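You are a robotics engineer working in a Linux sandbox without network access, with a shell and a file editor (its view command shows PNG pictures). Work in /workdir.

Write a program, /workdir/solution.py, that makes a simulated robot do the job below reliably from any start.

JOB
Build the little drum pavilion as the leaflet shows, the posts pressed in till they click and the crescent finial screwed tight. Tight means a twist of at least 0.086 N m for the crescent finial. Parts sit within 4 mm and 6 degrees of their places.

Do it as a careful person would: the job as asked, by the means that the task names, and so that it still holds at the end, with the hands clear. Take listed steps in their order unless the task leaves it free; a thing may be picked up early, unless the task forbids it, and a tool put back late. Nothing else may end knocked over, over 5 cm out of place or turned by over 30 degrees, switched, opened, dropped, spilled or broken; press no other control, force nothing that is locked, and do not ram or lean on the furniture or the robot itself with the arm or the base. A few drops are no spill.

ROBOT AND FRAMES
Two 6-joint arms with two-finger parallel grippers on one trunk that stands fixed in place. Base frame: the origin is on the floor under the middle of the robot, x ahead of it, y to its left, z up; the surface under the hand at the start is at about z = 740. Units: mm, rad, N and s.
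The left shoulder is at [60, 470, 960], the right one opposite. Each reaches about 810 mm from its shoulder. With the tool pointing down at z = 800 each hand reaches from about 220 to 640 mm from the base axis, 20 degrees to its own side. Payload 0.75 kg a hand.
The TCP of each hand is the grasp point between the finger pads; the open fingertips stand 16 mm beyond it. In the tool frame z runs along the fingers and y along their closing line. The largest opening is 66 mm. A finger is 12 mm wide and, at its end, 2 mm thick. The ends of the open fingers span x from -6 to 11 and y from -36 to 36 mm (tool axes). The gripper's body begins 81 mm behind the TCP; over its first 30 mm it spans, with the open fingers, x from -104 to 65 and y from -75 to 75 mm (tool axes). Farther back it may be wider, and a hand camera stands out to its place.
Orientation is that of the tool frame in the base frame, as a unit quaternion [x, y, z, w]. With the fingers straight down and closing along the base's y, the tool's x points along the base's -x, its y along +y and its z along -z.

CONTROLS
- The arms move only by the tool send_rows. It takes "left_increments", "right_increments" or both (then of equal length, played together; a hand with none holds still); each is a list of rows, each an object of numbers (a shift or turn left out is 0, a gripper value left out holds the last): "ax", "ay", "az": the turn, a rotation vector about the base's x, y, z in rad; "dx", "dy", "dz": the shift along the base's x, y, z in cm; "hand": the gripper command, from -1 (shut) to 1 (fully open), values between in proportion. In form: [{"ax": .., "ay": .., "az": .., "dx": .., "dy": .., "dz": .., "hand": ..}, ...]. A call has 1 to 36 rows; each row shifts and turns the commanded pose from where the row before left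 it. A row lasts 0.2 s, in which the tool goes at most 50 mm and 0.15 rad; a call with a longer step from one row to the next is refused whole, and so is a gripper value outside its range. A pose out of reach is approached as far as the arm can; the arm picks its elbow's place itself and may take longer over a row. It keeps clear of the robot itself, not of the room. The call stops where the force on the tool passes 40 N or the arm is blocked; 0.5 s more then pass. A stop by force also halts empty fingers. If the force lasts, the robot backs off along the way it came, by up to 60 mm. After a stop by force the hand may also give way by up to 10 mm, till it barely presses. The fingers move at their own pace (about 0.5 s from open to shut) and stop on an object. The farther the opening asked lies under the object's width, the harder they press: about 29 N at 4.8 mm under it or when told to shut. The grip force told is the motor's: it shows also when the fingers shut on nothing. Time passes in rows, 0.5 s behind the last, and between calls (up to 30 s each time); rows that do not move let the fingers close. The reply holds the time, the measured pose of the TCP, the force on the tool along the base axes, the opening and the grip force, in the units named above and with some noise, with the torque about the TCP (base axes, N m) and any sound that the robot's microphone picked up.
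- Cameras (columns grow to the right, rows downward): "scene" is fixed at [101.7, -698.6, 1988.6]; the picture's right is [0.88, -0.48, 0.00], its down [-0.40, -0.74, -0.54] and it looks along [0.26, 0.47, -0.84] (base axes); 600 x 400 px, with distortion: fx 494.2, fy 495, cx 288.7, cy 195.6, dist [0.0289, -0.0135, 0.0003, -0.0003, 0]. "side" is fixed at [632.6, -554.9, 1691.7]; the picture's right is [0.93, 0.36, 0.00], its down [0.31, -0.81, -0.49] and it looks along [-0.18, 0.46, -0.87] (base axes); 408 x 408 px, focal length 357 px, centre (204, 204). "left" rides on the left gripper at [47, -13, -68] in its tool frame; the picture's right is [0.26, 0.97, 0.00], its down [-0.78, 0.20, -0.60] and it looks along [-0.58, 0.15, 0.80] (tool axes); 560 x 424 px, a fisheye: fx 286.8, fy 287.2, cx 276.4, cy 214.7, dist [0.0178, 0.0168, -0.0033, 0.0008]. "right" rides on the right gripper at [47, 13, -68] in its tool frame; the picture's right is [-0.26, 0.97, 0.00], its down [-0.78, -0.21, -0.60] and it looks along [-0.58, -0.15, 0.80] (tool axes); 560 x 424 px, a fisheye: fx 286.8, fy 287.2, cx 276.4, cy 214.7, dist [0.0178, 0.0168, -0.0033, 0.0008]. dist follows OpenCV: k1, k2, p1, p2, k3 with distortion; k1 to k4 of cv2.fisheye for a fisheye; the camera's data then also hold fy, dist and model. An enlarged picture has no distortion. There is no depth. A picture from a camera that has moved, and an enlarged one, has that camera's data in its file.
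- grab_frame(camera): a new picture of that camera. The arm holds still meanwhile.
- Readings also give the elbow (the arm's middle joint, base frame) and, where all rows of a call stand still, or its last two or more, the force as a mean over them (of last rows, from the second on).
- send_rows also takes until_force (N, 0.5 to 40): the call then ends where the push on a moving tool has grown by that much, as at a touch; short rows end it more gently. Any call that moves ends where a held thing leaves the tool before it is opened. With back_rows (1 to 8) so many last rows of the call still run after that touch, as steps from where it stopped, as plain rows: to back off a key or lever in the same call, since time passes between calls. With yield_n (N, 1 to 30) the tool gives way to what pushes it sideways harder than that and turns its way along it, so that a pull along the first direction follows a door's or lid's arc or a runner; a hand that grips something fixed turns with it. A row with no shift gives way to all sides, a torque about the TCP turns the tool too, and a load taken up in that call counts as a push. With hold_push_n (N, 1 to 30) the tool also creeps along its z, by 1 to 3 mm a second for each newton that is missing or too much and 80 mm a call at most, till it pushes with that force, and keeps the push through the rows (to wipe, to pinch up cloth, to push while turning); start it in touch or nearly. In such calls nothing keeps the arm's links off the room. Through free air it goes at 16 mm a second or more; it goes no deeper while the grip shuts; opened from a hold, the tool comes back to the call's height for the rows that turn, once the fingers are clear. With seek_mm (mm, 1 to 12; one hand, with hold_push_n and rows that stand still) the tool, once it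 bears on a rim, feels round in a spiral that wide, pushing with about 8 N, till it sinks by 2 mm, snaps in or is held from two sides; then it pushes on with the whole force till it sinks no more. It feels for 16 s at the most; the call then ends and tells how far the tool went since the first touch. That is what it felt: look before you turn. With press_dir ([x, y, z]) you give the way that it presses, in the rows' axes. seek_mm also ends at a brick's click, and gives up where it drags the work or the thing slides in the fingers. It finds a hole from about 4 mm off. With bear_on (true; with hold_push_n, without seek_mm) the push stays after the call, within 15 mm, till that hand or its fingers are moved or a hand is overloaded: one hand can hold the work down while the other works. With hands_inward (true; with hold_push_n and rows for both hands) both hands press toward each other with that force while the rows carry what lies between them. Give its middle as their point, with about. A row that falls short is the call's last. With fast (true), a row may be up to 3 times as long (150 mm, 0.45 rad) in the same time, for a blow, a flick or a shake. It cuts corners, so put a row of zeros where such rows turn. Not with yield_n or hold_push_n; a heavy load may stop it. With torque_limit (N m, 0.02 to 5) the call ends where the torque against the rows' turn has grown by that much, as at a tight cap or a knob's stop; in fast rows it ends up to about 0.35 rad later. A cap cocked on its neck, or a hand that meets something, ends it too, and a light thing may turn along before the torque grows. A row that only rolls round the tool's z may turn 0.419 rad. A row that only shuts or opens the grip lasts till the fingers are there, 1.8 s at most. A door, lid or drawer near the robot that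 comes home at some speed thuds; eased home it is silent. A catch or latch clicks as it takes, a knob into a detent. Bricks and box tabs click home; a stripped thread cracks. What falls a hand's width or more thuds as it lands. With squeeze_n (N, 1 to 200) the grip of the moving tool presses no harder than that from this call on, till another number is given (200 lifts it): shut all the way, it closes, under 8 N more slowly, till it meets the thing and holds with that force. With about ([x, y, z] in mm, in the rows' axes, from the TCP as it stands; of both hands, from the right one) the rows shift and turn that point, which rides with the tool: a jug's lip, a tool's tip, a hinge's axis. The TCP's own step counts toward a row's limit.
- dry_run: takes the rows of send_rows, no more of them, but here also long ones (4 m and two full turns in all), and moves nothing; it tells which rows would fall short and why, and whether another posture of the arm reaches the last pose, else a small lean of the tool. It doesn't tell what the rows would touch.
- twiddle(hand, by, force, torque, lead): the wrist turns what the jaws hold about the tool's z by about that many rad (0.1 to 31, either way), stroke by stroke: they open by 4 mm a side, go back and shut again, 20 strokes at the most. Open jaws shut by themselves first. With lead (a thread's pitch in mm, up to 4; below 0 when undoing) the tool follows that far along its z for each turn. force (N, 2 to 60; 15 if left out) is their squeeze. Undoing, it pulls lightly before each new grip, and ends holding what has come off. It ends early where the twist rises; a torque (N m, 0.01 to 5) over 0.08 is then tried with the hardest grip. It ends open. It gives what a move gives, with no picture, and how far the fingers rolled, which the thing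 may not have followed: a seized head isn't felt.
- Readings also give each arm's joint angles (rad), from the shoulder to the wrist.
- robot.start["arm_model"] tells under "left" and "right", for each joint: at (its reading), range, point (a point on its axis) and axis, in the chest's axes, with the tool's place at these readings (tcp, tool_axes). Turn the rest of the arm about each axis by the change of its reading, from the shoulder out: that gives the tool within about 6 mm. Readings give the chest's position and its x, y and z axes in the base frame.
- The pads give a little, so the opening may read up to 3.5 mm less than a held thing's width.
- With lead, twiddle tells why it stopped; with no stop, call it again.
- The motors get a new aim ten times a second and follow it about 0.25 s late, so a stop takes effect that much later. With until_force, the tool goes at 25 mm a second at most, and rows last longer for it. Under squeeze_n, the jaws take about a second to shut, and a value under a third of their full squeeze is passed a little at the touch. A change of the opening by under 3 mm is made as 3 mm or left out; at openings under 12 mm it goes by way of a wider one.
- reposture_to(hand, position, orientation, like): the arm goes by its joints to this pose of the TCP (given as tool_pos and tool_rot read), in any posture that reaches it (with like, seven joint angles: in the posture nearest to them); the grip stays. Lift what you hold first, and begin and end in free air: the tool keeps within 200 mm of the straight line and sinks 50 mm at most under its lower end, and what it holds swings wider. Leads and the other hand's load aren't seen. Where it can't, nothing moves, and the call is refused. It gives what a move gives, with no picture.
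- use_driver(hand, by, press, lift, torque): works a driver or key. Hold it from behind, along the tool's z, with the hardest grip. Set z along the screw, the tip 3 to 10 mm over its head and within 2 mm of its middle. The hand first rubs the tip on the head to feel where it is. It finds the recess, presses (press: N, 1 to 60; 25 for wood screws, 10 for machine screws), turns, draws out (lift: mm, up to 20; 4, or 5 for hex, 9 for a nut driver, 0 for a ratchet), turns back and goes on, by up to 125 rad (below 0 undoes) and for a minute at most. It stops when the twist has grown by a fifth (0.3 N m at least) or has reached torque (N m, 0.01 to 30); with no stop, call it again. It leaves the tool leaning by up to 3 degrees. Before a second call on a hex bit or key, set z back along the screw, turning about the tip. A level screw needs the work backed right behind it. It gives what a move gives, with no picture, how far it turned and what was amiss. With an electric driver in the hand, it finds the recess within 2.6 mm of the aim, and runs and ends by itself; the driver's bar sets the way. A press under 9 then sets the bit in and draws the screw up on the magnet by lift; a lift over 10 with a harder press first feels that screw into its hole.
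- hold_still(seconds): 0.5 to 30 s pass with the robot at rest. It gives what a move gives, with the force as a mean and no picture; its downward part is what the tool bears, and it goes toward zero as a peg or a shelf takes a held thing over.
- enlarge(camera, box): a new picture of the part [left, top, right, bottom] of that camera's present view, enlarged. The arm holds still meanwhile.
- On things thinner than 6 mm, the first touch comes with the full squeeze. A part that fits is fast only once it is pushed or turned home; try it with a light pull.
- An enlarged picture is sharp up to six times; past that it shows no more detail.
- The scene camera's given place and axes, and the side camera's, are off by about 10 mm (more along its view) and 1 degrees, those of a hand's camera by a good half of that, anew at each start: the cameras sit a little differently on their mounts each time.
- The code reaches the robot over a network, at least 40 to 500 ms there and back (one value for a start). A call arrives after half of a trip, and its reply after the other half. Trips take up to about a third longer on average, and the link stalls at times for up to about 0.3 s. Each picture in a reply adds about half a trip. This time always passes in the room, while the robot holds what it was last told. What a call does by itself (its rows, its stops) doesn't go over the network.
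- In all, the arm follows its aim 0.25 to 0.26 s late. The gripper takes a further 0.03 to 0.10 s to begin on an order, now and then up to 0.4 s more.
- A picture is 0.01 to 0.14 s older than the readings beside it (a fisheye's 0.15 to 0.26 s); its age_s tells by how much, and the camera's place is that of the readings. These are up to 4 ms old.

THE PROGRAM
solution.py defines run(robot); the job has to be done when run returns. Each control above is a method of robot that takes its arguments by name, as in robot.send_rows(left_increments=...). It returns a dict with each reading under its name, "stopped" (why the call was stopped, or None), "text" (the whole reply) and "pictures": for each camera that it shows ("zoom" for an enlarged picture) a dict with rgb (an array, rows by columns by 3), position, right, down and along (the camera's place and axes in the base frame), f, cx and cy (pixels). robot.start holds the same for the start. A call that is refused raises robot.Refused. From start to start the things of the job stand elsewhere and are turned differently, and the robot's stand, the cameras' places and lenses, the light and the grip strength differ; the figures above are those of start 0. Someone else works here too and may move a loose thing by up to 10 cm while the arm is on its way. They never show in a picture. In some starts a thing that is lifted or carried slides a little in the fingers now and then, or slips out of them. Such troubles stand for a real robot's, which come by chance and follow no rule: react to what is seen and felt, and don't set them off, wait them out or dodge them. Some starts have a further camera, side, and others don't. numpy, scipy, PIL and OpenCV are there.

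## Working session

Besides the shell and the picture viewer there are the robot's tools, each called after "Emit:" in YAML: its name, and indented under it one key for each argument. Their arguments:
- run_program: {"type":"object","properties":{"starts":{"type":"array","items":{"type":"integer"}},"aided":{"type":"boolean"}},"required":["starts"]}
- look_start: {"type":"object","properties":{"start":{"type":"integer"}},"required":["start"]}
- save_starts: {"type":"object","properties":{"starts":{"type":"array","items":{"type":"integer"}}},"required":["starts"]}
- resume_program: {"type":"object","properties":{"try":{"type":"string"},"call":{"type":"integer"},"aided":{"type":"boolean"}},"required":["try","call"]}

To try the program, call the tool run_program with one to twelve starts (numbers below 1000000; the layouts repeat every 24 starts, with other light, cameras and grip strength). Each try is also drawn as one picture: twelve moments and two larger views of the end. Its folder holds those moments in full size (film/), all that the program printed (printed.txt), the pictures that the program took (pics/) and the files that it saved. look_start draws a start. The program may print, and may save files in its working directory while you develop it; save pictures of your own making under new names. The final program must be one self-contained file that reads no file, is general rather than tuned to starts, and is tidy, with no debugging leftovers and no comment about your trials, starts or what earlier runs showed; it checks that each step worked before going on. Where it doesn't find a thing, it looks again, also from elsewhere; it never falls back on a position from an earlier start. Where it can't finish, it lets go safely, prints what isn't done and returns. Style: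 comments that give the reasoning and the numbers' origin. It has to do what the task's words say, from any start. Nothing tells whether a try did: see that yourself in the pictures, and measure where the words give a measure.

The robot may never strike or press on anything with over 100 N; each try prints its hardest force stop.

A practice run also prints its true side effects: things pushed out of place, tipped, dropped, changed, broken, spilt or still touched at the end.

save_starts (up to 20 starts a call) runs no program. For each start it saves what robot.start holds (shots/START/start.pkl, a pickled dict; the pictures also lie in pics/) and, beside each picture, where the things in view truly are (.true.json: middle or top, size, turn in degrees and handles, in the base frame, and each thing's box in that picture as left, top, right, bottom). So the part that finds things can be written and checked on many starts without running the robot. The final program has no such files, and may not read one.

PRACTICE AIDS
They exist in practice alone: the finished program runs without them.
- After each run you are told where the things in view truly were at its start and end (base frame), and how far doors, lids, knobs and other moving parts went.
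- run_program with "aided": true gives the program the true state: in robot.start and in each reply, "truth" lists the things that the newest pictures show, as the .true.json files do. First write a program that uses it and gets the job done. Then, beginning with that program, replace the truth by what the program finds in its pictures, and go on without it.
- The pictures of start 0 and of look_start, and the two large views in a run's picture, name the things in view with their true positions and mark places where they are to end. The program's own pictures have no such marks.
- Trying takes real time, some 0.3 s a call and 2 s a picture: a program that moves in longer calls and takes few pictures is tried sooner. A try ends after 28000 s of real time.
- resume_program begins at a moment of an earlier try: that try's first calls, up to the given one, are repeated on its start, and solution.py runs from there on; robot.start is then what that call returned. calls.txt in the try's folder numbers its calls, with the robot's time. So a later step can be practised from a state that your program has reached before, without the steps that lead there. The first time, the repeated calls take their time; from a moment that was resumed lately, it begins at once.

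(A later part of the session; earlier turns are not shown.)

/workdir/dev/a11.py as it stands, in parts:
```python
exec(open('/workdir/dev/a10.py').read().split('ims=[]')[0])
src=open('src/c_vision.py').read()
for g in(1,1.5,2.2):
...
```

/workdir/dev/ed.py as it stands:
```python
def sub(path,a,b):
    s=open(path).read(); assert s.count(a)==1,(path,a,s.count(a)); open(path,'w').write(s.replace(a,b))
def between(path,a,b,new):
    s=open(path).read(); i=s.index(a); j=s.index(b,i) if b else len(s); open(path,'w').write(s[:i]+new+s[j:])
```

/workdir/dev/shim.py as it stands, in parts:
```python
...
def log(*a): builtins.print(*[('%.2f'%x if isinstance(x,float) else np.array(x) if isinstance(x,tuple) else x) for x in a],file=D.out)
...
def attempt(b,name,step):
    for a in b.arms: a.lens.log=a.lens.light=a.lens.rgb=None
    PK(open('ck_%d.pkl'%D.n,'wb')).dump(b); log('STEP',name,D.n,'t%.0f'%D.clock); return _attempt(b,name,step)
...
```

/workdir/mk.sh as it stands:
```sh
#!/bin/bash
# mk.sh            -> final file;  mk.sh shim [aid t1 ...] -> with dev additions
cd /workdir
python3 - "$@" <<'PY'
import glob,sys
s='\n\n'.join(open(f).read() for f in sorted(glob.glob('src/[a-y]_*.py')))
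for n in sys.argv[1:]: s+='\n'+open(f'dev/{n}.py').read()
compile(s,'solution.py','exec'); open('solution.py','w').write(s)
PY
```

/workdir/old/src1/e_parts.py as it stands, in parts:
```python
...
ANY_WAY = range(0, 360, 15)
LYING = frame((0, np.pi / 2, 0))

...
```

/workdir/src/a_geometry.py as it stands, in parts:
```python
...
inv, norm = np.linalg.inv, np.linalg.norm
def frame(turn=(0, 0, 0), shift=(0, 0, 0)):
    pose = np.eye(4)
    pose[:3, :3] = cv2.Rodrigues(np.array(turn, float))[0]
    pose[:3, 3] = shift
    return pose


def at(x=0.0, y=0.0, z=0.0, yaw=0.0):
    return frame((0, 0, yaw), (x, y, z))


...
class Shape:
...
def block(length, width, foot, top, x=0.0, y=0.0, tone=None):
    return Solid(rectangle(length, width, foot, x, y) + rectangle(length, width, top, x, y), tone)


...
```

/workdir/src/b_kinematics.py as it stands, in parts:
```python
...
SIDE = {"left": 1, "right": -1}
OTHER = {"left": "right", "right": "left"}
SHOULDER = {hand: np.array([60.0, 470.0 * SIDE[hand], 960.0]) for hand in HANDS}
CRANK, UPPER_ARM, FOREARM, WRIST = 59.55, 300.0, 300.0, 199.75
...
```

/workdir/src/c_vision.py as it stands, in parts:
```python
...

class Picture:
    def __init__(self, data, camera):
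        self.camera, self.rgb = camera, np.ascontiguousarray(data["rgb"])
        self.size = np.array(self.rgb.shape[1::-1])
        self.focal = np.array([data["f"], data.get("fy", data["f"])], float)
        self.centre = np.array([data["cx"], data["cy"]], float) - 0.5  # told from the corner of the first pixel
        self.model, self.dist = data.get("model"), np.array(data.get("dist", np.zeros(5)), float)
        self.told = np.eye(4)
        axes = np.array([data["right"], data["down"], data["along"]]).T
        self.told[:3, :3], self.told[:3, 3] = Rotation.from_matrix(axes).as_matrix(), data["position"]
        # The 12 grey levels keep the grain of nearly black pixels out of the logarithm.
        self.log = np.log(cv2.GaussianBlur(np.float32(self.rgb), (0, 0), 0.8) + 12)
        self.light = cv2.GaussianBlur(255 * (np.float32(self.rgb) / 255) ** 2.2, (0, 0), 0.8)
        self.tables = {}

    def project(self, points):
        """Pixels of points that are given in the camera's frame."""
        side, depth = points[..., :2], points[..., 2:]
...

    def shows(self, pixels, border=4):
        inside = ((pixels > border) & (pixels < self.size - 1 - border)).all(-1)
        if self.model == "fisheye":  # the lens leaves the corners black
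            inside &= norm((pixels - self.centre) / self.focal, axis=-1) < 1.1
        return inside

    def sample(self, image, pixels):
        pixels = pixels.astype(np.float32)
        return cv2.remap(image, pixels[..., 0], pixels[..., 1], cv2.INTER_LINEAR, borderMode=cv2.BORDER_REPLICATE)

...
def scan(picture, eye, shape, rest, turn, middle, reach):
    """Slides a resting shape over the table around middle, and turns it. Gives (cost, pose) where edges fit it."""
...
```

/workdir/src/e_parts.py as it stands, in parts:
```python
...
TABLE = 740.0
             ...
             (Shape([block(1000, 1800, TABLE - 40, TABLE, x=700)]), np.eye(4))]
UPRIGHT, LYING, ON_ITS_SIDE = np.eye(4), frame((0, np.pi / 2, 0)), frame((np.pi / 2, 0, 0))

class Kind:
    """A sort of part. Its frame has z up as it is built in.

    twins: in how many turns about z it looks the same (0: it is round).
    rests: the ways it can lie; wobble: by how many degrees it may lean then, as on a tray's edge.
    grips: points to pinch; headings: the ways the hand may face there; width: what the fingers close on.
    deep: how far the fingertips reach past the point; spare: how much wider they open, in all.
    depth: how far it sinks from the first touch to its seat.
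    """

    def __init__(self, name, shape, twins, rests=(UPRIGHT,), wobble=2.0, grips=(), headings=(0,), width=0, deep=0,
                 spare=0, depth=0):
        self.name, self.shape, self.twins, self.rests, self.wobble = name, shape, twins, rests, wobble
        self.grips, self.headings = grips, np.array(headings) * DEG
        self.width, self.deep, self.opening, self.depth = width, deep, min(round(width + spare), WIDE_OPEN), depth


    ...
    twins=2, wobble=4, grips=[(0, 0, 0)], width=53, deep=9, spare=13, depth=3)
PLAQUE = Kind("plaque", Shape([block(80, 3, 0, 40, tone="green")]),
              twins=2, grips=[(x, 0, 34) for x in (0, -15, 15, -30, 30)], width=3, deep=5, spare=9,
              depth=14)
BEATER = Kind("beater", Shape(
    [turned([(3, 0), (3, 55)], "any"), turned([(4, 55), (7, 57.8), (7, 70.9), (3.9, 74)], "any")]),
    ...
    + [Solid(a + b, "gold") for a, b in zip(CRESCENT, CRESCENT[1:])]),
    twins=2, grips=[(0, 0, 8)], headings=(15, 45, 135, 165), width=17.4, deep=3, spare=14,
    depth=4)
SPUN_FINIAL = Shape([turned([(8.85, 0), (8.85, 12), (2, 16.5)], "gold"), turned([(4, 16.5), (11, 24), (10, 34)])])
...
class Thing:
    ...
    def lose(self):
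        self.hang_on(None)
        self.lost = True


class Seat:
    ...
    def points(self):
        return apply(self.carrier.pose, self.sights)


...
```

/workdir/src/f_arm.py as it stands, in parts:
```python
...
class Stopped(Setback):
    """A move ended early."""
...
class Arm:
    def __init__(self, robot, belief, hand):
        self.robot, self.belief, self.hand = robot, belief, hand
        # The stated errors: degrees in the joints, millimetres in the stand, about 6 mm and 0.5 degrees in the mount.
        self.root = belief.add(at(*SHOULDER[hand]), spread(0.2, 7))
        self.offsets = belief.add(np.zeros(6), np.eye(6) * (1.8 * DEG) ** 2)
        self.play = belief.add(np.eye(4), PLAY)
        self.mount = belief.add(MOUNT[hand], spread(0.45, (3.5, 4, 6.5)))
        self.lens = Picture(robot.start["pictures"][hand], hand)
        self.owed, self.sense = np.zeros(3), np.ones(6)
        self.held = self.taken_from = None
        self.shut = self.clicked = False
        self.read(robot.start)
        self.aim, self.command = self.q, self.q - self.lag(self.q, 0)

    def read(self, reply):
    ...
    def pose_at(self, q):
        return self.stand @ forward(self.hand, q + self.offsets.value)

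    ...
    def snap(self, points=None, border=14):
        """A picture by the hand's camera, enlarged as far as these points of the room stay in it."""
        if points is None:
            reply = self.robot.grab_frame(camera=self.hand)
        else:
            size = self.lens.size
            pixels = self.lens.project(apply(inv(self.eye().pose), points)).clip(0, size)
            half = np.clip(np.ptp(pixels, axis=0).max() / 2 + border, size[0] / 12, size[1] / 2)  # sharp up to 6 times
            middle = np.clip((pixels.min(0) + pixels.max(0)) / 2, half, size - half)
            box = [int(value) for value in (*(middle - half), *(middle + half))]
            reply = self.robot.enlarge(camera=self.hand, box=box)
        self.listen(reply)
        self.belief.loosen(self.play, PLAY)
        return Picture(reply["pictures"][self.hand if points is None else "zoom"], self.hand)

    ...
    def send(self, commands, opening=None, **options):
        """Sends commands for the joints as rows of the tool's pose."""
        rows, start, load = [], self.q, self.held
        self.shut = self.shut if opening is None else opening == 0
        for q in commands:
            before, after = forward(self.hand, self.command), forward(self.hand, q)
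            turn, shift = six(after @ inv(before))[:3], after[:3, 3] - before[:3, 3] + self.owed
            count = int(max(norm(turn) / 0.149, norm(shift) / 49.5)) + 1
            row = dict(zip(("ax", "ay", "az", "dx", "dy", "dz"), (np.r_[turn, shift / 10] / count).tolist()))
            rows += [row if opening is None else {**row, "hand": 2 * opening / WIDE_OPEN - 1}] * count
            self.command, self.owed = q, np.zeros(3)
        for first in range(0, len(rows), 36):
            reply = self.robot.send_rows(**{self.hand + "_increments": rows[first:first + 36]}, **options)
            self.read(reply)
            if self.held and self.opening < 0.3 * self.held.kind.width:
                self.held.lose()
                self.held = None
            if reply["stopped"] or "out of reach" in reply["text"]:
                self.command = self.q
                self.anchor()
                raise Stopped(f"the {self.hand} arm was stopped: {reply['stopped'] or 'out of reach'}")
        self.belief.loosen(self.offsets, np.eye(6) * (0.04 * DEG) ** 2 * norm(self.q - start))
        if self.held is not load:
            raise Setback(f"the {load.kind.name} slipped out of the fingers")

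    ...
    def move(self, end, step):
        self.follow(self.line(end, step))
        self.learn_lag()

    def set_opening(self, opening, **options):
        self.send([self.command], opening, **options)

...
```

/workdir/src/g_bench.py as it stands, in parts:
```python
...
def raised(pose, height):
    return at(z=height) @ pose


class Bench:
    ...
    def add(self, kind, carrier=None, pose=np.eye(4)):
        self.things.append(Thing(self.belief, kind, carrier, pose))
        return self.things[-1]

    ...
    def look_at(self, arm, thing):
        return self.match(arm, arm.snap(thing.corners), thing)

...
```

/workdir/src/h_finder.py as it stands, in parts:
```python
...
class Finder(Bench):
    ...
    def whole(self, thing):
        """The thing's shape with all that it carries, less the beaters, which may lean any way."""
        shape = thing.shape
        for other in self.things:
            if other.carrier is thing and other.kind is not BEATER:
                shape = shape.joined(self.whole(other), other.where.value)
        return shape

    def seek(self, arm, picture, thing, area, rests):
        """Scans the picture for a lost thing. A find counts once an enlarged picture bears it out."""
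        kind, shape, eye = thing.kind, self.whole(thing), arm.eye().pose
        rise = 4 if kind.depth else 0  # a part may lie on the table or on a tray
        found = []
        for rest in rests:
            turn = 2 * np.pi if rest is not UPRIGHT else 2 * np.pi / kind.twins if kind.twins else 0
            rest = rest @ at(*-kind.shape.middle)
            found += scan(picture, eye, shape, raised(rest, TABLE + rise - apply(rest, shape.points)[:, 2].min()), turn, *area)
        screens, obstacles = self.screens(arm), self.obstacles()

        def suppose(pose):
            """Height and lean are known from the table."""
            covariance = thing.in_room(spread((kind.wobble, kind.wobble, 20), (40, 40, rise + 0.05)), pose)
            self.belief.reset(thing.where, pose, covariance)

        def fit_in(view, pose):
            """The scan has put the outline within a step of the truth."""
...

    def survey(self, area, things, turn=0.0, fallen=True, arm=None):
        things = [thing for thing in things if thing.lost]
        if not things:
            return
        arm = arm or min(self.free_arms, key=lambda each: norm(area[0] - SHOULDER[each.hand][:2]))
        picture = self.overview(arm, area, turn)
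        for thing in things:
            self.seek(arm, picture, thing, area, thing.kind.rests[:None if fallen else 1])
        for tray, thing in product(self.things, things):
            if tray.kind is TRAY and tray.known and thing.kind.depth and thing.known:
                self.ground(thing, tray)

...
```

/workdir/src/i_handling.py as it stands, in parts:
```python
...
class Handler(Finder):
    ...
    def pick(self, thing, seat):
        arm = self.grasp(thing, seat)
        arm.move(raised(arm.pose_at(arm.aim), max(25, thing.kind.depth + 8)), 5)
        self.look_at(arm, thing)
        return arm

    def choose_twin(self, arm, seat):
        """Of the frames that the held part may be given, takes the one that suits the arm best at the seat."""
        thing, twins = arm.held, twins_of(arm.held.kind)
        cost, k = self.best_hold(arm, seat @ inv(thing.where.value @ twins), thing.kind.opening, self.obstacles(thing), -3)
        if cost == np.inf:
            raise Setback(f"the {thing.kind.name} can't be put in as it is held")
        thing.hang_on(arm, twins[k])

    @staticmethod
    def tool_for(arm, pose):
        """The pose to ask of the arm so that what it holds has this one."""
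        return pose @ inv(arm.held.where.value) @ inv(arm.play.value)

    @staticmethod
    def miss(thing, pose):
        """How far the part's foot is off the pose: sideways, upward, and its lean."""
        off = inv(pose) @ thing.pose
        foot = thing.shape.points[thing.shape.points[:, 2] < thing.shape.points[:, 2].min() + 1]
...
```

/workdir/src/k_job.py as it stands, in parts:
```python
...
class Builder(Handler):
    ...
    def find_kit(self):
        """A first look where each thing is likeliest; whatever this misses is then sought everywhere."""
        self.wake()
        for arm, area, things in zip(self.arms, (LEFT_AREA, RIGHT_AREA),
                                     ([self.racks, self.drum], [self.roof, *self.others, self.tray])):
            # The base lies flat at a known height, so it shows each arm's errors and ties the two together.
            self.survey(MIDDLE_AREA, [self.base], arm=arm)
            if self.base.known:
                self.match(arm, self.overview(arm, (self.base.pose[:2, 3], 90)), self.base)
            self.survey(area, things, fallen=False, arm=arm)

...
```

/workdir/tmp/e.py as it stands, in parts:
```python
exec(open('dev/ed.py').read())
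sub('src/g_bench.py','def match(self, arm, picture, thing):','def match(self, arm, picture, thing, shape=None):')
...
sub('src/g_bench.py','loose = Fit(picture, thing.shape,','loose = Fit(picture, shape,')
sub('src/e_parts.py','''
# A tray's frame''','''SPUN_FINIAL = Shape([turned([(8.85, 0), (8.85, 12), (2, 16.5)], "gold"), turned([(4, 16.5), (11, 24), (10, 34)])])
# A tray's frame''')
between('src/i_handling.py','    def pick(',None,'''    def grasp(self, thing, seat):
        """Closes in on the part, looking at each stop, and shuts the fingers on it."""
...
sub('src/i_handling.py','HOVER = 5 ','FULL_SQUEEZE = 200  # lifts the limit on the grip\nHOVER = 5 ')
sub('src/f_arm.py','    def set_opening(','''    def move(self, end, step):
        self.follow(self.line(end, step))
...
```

Emit:
run_program:
  starts: [9,15,37,39]
  aided: true

```text
start 9: the program ran to its end; ended at 288 s after 204 calls; force stops 0; side effects: none; picture: runs/035_start9/film.png
truly, at the start (base frame, mm): drum stand base middle [488.0, -42.0, 753.0], turned -91.0 degrees; drum cradle middle [530.0, 340.0, 783.0], turned -87.0 degrees; drum cradle middle [533.0, 280.0, 783.0], turned -87.0 degrees; little drum middle [419.0, 309.0, 774.0], turned -87.0 degrees; front plaque middle [420.0, 189.0, 768.0], turned -87.0 degrees; drum beater middle [536.0, 215.0, 785.0], turned -87.0 degrees; drum beater middle [539.0, 165.0, 785.0], turned -87.0 degrees; roof beam middle [355.0, -251.0, 754.0], turned 94.0 degrees; roof beam middle [404.0, -335.0, 754.0], turned -88.0 degrees; little roof middle [567.0, -331.0, 794.0], turned -88.0 degrees; little dome middle [449.0, -220.0, 761.0], turned -47.0 degrees; dark post middle [627.0, 350.0, 819.0], turned -87.0 degrees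; dark post middle [630.0, 295.0, 819.0], turned -87.0 degrees; dark post middle [633.0, 240.0, 819.0], turned -87.0 degrees; dark post middle [635.0, 185.0, 819.0], turned -87.0 degrees; crescent finial middle [458.0, -348.0, 765.0], turned -13.0 degrees
truly, at the end (base frame, mm): drum stand base middle [488.0, -42.0, 753.0], turned -91.0 degrees; drum cradle middle [532.0, 341.0, 789.0], turned -87.0 degrees; drum cradle middle [533.0, 281.0, 789.0], turned -87.0 degrees; little drum middle [419.0, 309.0, 775.0], turned -87.0 degrees; front plaque middle [420.0, 190.0, 768.0], turned -87.0 degrees; drum beater middle [531.0, 216.0, 785.0], turned -100.0 degrees; drum beater middle [534.0, 166.0, 785.0], turned -90.0 degrees; roof beam middle [355.0, -251.0, 754.0], turned 94.0 degrees; roof beam middle [403.0, -335.0, 754.0], turned -89.0 degrees; little roof middle [567.0, -331.0, 794.0], turned -88.0 degrees; little dome middle [448.0, -220.0, 761.0], turned -46.0 degrees; dark post middle [627.0, 350.0, 819.0], turned -87.0 degrees; dark post middle [630.0, 295.0, 819.0], turned -87.0 degrees; dark post middle [632.0, 240.0, 819.0], turned -87.0 degrees; dark post middle [635.0, 185.0, 819.0], turned -90.0 degrees; crescent finial middle [458.0, -347.0, 765.0], turned -18.0 degrees

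start 15: the program ran to its end; ended at 261 s after 204 calls; force stops 0; side effects: bedug drum on the floor; picture: runs/035_start15/film.png
truly, at the start (base frame, mm): drum stand base middle [447.0, 15.0, 753.0], turned -90.0 degrees; drum cradle middle [500.0, 383.0, 783.0], turned -87.0 degrees; drum cradle middle [503.0, 323.0, 783.0], turned -87.0 degrees; little drum middle [329.0, 368.0, 774.0], turned 111.0 degrees; front plaque middle [390.0, 232.0, 768.0], turned -87.0 degrees; drum beater middle [506.0, 258.0, 785.0], turned -87.0 degrees; drum beater middle [509.0, 208.0, 785.0], turned -87.0 degrees; roof beam middle [343.0, -287.0, 754.0], turned -89.0 degrees; roof beam middle [395.0, -286.0, 754.0], turned -89.0 degrees; little roof middle [558.0, -282.0, 794.0], turned -89.0 degrees; little dome middle [447.0, -235.0, 761.0], turned -89.0 degrees; dark post middle [597.0, 393.0, 819.0], turned -87.0 degrees; dark post middle [600.0, 338.0, 819.0], turned -87.0 degrees; dark post middle [603.0, 283.0, 819.0], turned -87.0 degrees; dark post middle [606.0, 228.0, 819.0], turned -87.0 degrees; crescent finial middle [455.0, -290.0, 765.0], turned -65.0 degrees
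truly, at the end (base frame, mm): drum stand base middle [447.0, 15.0, 753.0], turned -90.0 degrees; drum cradle middle [496.0, 383.0, 783.0], turned -87.0 degrees; drum cradle middle [533.0, 325.0, 777.0], turned -86.0 degrees; little drum middle [-231.0, 256.0, 27.0], turned -162.0 degrees; front plaque middle [386.0, 232.0, 768.0], turned -87.0 degrees; drum beater middle [498.0, 261.0, 785.0], turned -88.0 degrees; drum beater middle [505.0, 208.0, 785.0], turned -102.0 degrees; roof beam middle [365.0, -265.0, 756.0], turned -89.0 degrees; roof beam middle [394.0, -285.0, 754.0], turned -89.0 degrees; little roof middle [558.0, -282.0, 794.0], turned -89.0 degrees; little dome middle [447.0, -234.0, 761.0], turned -89.0 degrees; dark post middle [593.0, 393.0, 819.0], turned -87.0 degrees; dark post middle [596.0, 338.0, 819.0], turned -87.0 degrees; dark post middle [598.0, 283.0, 819.0], turned -86.0 degrees; dark post middle [602.0, 229.0, 819.0], turned -87.0 degrees; crescent finial middle [454.0, -290.0, 765.0], turned -65.0 degrees

start 37: the program ran to its end; ended at 249 s after 202 calls; force stops 0; side effects: none; picture: runs/035_start37/film.png
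truly, at the start (base frame, mm): drum stand base middle [438.0, 12.0, 753.0], turned 142.0 degrees; drum cradle middle [478.0, 380.0, 783.0], turned -87.0 degrees; drum cradle middle [482.0, 320.0, 783.0], turned -87.0 degrees; little drum middle [313.0, 380.0, 774.0], turned 51.0 degrees; front plaque middle [370.0, 228.0, 768.0], turned -87.0 degrees; drum beater middle [486.0, 255.0, 785.0], turned -87.0 degrees; drum beater middle [489.0, 206.0, 785.0], turned -87.0 degrees; roof beam middle [297.0, -268.0, 754.0], turned -91.0 degrees; roof beam middle [349.0, -269.0, 754.0], turned -91.0 degrees; little roof middle [512.0, -271.0, 794.0], turned -91.0 degrees; little dome middle [403.0, -220.0, 761.0], turned -91.0 degrees; dark post middle [575.0, 391.0, 819.0], turned -87.0 degrees; dark post middle [579.0, 336.0, 819.0], turned -87.0 degrees; dark post middle [582.0, 281.0, 819.0], turned -87.0 degrees; dark post middle [585.0, 226.0, 819.0], turned -87.0 degrees; crescent finial middle [396.0, -280.0, 765.0], turned -129.0 degrees
truly, at the end (base frame, mm): drum stand base middle [438.0, 12.0, 753.0], turned 142.0 degrees; drum cradle middle [481.0, 381.0, 789.0], turned -87.0 degrees; drum cradle middle [481.0, 325.0, 783.0], turned -87.0 degrees; little drum middle [312.0, 381.0, 775.0], turned 51.0 degrees; front plaque middle [370.0, 228.0, 768.0], turned -87.0 degrees; drum beater middle [488.0, 260.0, 785.0], turned -89.0 degrees; drum beater middle [484.0, 208.0, 785.0], turned -84.0 degrees; roof beam middle [298.0, -265.0, 754.0], turned -91.0 degrees; roof beam middle [350.0, -265.0, 754.0], turned -91.0 degrees; little roof middle [512.0, -271.0, 794.0], turned -91.0 degrees; little dome middle [403.0, -220.0, 761.0], turned -91.0 degrees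; dark post middle [575.0, 391.0, 819.0], turned -87.0 degrees; dark post middle [579.0, 336.0, 819.0], turned -87.0 degrees; dark post middle [720.0, 317.0, 747.0], turned -145.0 degrees; dark post middle [585.0, 226.0, 819.0], turned -93.0 degrees; crescent finial middle [395.0, -279.0, 765.0], turned -129.0 degrees

start 39: the program ran to its end; ended at 249 s after 193 calls; force stops 0; side effects: bedug drum on the floor; picture: runs/035_start39/film.png
truly, at the start (base frame, mm): drum stand base middle [447.0, 15.0, 753.0], turned -90.0 degrees; drum cradle middle [500.0, 383.0, 783.0], turned -87.0 degrees; drum cradle middle [503.0, 323.0, 783.0], turned -87.0 degrees; little drum middle [329.0, 368.0, 774.0], turned 111.0 degrees; front plaque middle [390.0, 232.0, 768.0], turned -87.0 degrees; drum beater middle [506.0, 258.0, 785.0], turned -87.0 degrees; drum beater middle [509.0, 208.0, 785.0], turned -87.0 degrees; roof beam middle [343.0, -287.0, 754.0], turned -89.0 degrees; roof beam middle [395.0, -286.0, 754.0], turned -89.0 degrees; little roof middle [558.0, -282.0, 794.0], turned -89.0 degrees; little dome middle [447.0, -235.0, 761.0], turned -89.0 degrees; dark post middle [597.0, 393.0, 819.0], turned -87.0 degrees; dark post middle [600.0, 338.0, 819.0], turned -87.0 degrees; dark post middle [603.0, 283.0, 819.0], turned -87.0 degrees; dark post middle [606.0, 228.0, 819.0], turned -87.0 degrees; crescent finial middle [455.0, -290.0, 765.0], turned -65.0 degrees
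truly, at the end (base frame, mm): drum stand base middle [447.0, 15.0, 753.0], turned -90.0 degrees; drum cradle middle [496.0, 385.0, 783.0], turned -87.0 degrees; drum cradle middle [500.0, 323.0, 783.0], turned -87.0 degrees; little drum middle [-204.0, 350.0, 27.0], turned -24.0 degrees; front plaque middle [387.0, 232.0, 768.0], turned -87.0 degrees; drum beater middle [499.0, 263.0, 785.0], turned -86.0 degrees; drum beater middle [507.0, 209.0, 785.0], turned -61.0 degrees; roof beam middle [357.0, -262.0, 754.0], turned -88.0 degrees; roof beam middle [394.0, -286.0, 754.0], turned -89.0 degrees; little roof middle [558.0, -282.0, 794.0], turned -89.0 degrees; little dome middle [445.0, -236.0, 761.0], turned -89.0 degrees; dark post middle [593.0, 394.0, 819.0], turned -87.0 degrees; dark post middle [596.0, 340.0, 819.0], turned -87.0 degrees; dark post middle [599.0, 285.0, 819.0], turned -78.0 degrees; dark post middle [604.0, 230.0, 819.0], turned -88.0 degrees; crescent finial middle [454.0, -290.0, 765.0], turned -64.0 degrees
```

```bash
cd /workdir && cp -r src old/src_034 && python3 - <<'E'
exec(open('dev/ed.py').read())
sub('src/b_kinematics.py','OTHER = {"left": "right", "right": "left"}\n','')
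between('src/c_vision.py','class Picture:','        # The 12 grey','''class Picture:
    """A hand camera's picture: a fisheye's whole view, or an enlarged part, which has no distortion."""

    def __init__(self, data):
        rgb = np.float32(data["rgb"])
        self.size = np.array(rgb.shape[1::-1])
        self.focal = np.array([data["f"], data.get("fy", data["f"])], float)
        self.centre = np.array([data["cx"], data["cy"]], float) - 0.5  # told from the corner of the first pixel
        self.fisheye, self.dist = data.get("model") == "fisheye", data.get("dist")
''')
E
sed -n 19,40p src/c_vision.py; cat dev/ed.py tmp/p1.py
```

```text
class Picture:
    """A hand camera's picture: a fisheye's whole view, or an enlarged part, which has no distortion."""

    def __init__(self, data):
        rgb = np.float32(data["rgb"])
        self.size = np.array(rgb.shape[1::-1])
        self.focal = np.array([data["f"], data.get("fy", data["f"])], float)
        self.centre = np.array([data["cx"], data["cy"]], float) - 0.5  # told from the corner of the first pixel
        self.fisheye, self.dist = data.get("model") == "fisheye", data.get("dist")
        # The 12 grey levels keep the grain of nearly black pixels out of the logarithm.
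        self.log = np.log(cv2.GaussianBlur(np.float32(self.rgb), (0, 0), 0.8) + 12)
        self.light = cv2.GaussianBlur(255 * (np.float32(self.rgb) / 255) ** 2.2, (0, 0), 0.8)
        self.tables = {}

    def project(self, points):
        """Pixels of points that are given in the camera's frame."""
        side, depth = points[..., :2], points[..., 2:]
        if self.model == "fisheye":
            radius = norm(side, axis=-1, keepdims=True) + 1e-9
            angle = np.minimum(np.arctan2(radius, depth), 1.6)
            flat = side / radius * angle * np.polyval(np.r_[self.dist[::-1], 1], angle ** 2)
        else:
def sub(path,a,b):
    s=open(path).read(); assert s.count(a)==1,(path,a,s.count(a)); open(path,'w').write(s.replace(a,b))
def between(path,a,b,new):
    s=open(path).read(); i=s.index(a); j=s.index(b,i) if b else len(s); open(path,'w').write(s[:i]+new+s[j:])
exec(open('/workdir/dev/plan.py').read())
for n in map(int,sys.argv[1:]):
    b=layout(n); t=time.time(); w=b.base_way(); t=time.time()-t; g=w[-1] if w else b.base.pose
    rub=min(clearance(BASE.shape,p,b.obstacles(b.base)[:-2]) for p in w or [g])
    print(n,'%.0fs rub %.0f'%(t,rub),sixd(g)[2:5].round(),costs(b,g),flush=True)
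```

```bash
cd /workdir && python3 - <<'E'
exec(open('dev/ed.py').read())
p='src/c_vision.py'
sub(p,'np.float32(self.rgb), (0, 0)','rgb, (0, 0)')
sub(p,'(np.float32(self.rgb) / 255)','(rgb / 255)')
between(p,'''        if self.model == "fisheye":
            radius''','    def shows','''        if not self.fisheye:
            return self.centre + self.focal * side / np.maximum(depth, 1e-3)
        radius = norm(side, axis=-1, keepdims=True) + 1e-9
        angle = np.minimum(np.arctan2(radius, depth), 1.6)
        return self.centre + self.focal * side / radius * angle * np.polyval([*self.dist[::-1], 1], angle ** 2)

''')
sub(p,'if self.model == "fisheye":  # the lens','if self.fisheye:  # the lens')
sub(p,'''    def sample(self, image, pixels):''','''    @staticmethod
    def sample(image, pixels):''')
p='src/f_arm.py'
sub(p,'Picture(robot.start["pictures"][hand], hand)','Picture(robot.start["pictures"][hand])')
sub(p,'else "zoom"], self.hand)','else "zoom"])')
sub(p,'if self.held and self.opening < 0.3 * self.held.kind.width:','if self.held and ("left the tool" in reply["text"] or self.opening < 0.3 * self.held.kind.width):')
p='src/e_parts.py'
sub(p,'UPRIGHT, LYING, ON_ITS_SIDE = np.eye(4), frame((0, np.pi / 2, 0)), frame((np.pi / 2, 0, 0))','LYING = frame((0, np.pi / 2, 0))')
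sub(p,"    rests: the ways it can lie; wobble: by how many degrees it may lean then, as on a tray's edge.","    wobble: by how many degrees it may lean while it lies about, as on a tray's edge.")
between(p,'    def __init__(self, name, shape, twins, rests','        self.grips, self.headings','''    def __init__(self, name, shape, twins, wobble=2.0, grips=(), headings=(0,), width=0, deep=0, spare=0, depth=0):
        self.name, self.shape, self.twins, self.wobble = name, shape, twins, wobble
''')
between(p,'PLAQUE = Kind','BEATER = Kind','''PLAQUE = Kind("plaque", Shape([block(80, 3, 0, 40, tone="green")]),  # it keeps facing as it does in its rack
              twins=1, grips=[(x, 0, 34) for x in (0, -15, 15, -30, 30)], headings=(0, 180),
              width=3, deep=5, spare=9, depth=14)
''')
sub(p,'''deep=3, spare=14,
    depth=4)''','deep=3, spare=14, depth=4)')
p='src/h_finder.py'
between(p,'    def seek(self, arm','        screens, obstacles =','''    def seek(self, arm, picture, thing, area):
        """Scans the picture for a lost thing. A find counts once an enlarged picture bears it out."""
        kind, shape, eye = thing.kind, self.whole(thing), arm.eye().pose
        rise = 4 if kind.depth else 0  # a part may lie on the table or on a tray, which is 8 mm thick
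        rest = at(*-kind.shape.middle[:2], TABLE + rise - shape.points[:, 2].min())
        found = scan(picture, eye, shape, rest, 2 * np.pi / kind.twins if kind.twins else 0, *area)
''')
sub(p,'turn=0.0, fallen=True, arm=None','turn=0.0, arm=None')
sub(p,'thing, area, thing.kind.rests[:None if fallen else 1])','thing, area)')
sub('src/k_job.py','things, fallen=False, arm=arm','things, arm=arm')
sub('src/i_handling.py','''thing.kind.depth + 8)), 5)
        self.look_at(arm, thing)
''','''thing.kind.depth + 8)), 5)
''')
sub('dev/shim.py','a.lens.log=a.lens.light=a.lens.rgb=None','a.lens.log=a.lens.light=None')
E
export OMP_NUM_THREADS=1 OPENBLAS_NUM_THREADS=1; ./mk.sh; (python3 tmp/p1.py 0 1 2 3 4 5 6 7 8 9 > tmp/o1 2>&1 & python3 tmp/p1.py 10 11 12 13 14 15 16 17 18 19 > tmp/o2 2>&1; wait); cat tmp/o1 tmp/o2 | cut -c1-220
```

```text
0 5s rub 3 [-110.  382.  -85.] crL35:1+1 crL20:0+2 drL15:0+2 plL55:2+3 beL30:0+0 beL10:0+0 poL45:0+1 poL35:0+0 poL30:0+0 poL10:0+0 beR0:3+0 beR0:3+0 roR10:0+0 doR0:7+1 fiR5:3+1
1 4s rub 14 [-110.  449.   95.] crL10:0+0 crL10:0+1 drL5:0+0 plL55:1+3 beL10:0+0 beL10:0+0 poL25:0+0 poL25:0+0 poL25:0+0 poL20:0+0 beR40:6+1 beR35:6+0 roR45:1+0 doR40:4+2 fiR45:5+2
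2 5s rub 13 [-110.  355.   30.] crL10:0+0 crL5:0+1 drL0:0+0 plL45:1+5 beL5:0+0 beL10:0+0 poL20:0+0 poL15:0+0 poL5:0+0 poL10:0+0 beR10:4+1 beR10:4+0 roR20:0+0 doR15:3+1 fiR20:4+2
3 5s rub 5 [-110.  384.   20.] crL10:0+0 crL5:0+1 drL5:0+0 plL55:2+3 beL10:0+0 beL10:0+0 poL25:0+0 poL25:0+0 poL15:0+0 poL10:0+0 beR15:5+0 beR10:4+0 roR20:0+0 doR20:3+1 fiR20:5+2
4 5s rub 15 [-90. 355.  10.] crL10:0+0 crL5:0+1 drL5:0+0 plL45:2+5 beL15:0+0 beL10:0+0 poL25:0+0 poL20:0+0 poL5:0+0 poL10:0+0 beR15:4+0 beR5:3+0 roR15:0+0 doR15:3+1 fiR15:4+2
5 5s rub 4 [-100.  355.  -60.] crL25:0+1 crL15:0+1 drL25:1+1 plL55:2+3 beL25:0+0 beL10:0+0 poL35:0+1 poL30:0+0 poL20:0+0 poL10:0+0 beR0:3+0 beR0:4+0 roR10:0+0 doR0:2+1 fiR5:3+1
6 5s rub 13 [-120.  387.   95.] crL10:0+0 crL10:0+1 drL0:0+0 plL55:2+3 beL10:0+0 beL10:0+0 poL15:0+0 poL15:0+0 poL5:0+0 poL10:0+0 beR30:7+0 beR30:5+0 roR35:0+0 doR35:4+1 fiR40:5+2
7 5s rub 12 [-120.  412.  -25.] crL20:0+0 crL15:0+1 drL5:0+2 plL55:1+3 beL20:0+0 beL10:0+0 poL35:0+0 poL25:0+0 poL25:0+0 poL20:0+0 beR10:4+0 beR10:4+0 roR20:0+0 doR15:12+1 fiR15:3+2
8 6s rub 20 [-90. 355.  10.] crL10:0+0 crL5:0+1 drL5:0+0 plL45:2+5 beL15:0+0 beL10:0+0 poL25:0+0 poL20:0+0 poL5:0+0 poL10:0+0 beR15:4+0 beR0:3+1 roR15:0+0 doR15:3+1 fiR15:4+2
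9 5s rub 12 [-120.  397.  -30.] crL20:0+0 crL10:0+1 drL5:0+2 plL55:2+3 beL15:0+0 beL10:0+0 poL35:0+0 poL25:0+0 poL20:0+0 poL15:0+0 beR5:3+0 beR5:4+0 roR15:0+0 doR10:3+1 fiR15:4+2
10 5s rub 12 [-90. 355.   0.] crL15:0+0 crL5:0+1 drL5:0+0 plL50:2+5 beL20:0+0 beL10:0+0 poL25:0+0 poL20:0+0 poL10:0+0 poL10:0+0 beR10:4+0 beR5:5+0 roR15:0+0 doR20:9+1 fiR15:4+2
11 6s rub 16 [-90. 355. -10.] crL15:0+0 crL5:0+1 drL5:0+0 plL45:2+6 beL20:0+0 beL10:0+0 poL25:0+0 poL20:0+0 poL5:0+0 poL10:0+0 beR15:5+0 beR0:4+0 roR15:0+0 doR10:3+1 fiR10:3+2
12 6s rub 13 [-90. 355.  30.] crL10:0+0 crL5:0+1 drL0:0+0 plL45:2+5 beL15:0+0 beL10:0+0 poL20:0+0 poL10:0+0 poL5:0+0 poL10:0+0 beR15:4+1 beR10:4+0 roR20:0+0 doR20:3+1 fiR20:4+2
13 5s rub 13 [-90. 355.  10.] crL10:0+0 crL5:0+1 drL5:0+0 plL45:1+5 beL20:0+0 beL10:0+0 poL25:0+0 poL20:0+0 poL5:0+0 poL10:0+0 beR15:5+0 beR5:4+0 roR15:0+0 doR15:3+1 fiR15:4+2
14 5s rub 13 [-120.  376.  -20.] crL15:0+0 crL10:0+1 drL10:0+1 plL55:2+3 beL15:0+0 beL10:0+0 poL30:0+0 poL25:0+0 poL25:0+0 poL15:0+0 beR10:3+0 beR5:4+0 roR10:0+0 doR10:3+1 fiR15:4+2
15 5s rub 30 [-90. 367.  10.] crL15:0+0 crL5:0+1 drL5:0+0 plL45:1+5 beL20:0+0 beL10:0+0 poL25:0+0 poL20:0+0 poL5:0+0 poL10:0+0 beR15:4+0 beR5:3+0 roR20:0+0 doR15:3+1 fiR15:4+2
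16 6s rub 17 [-90. 355.  75.] crL10:0+0 crL5:0+1 drL0:0+0 plL45:2+5 beL10:0+0 beL10:0+0 poL10:0+0 poL5:0+0 poL10:0+0 poL10:0+0 beR30:6+0 beR20:5+0 roR30:0+0 doR30:4+1 fiR30:5+2
17 5s rub 9 [-120.  382.  -80.] crL30:1+0 crL20:0+1 drL15:0+2 plL55:2+3 beL25:0+0 beL10:0+0 poL40:0+1 poL30:0+0 poL25:0+0 poL15:0+0 beR0:3+0 beR0:3+0 roR5:0+0 doR0:9+1 fiR5:3+1
18 5s rub 15 [-120.  433.    5.] crL20:0+0 crL10:0+1 drL5:0+2 plL55:1+3 beL15:0+0 beL10:0+0 poL35:0+0 poL35:0+0 poL25:0+0 poL20:0+0 beR20:4+0 beR15:4+0 roR25:0+0 doR25:4+1 fiR25:4+2
19 5s rub 16 [-110.  440.   55.] crL10:0+0 crL10:0+1 drL10:0+1 plL55:1+3 beL10:0+0 beL10:0+0 poL30:0+0 poL25:0+0 poL25:0+0 poL20:0+0 beR30:5+1 beR25:5+0 roR35:0+0 doR35:4+1 fiR35:5+2
```

```bash
cd /workdir && cat > dev/drop.py <<'E'
# lets the first of each kind fall just after it is lifted
_pick=Handler.pick; DROPPED=set()
def pick(b,thing,seat):
    arm=_pick(b,thing,seat)
    if thing.kind not in DROPPED:
        DROPPED.add(thing.kind); rng=np.random.default_rng(int(abs(arm.q[0])*1e6))
        arm.move(raised(arm.pose_at(arm.aim),rng.uniform(0,20)),5)
        arm.held=None; thing.lose(); arm.set_opening(thing.kind.opening); arm.set_opening(0); log('DROP',thing.kind.name)
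        raise Stopped('dropped')
    return arm
Handler.pick=pick
_print=print
def print(*a):
    (log if str(a[0]).endswith('dropped') else _print)(*a)
E
./mk.sh shim drop
```

```text
(no output)
```

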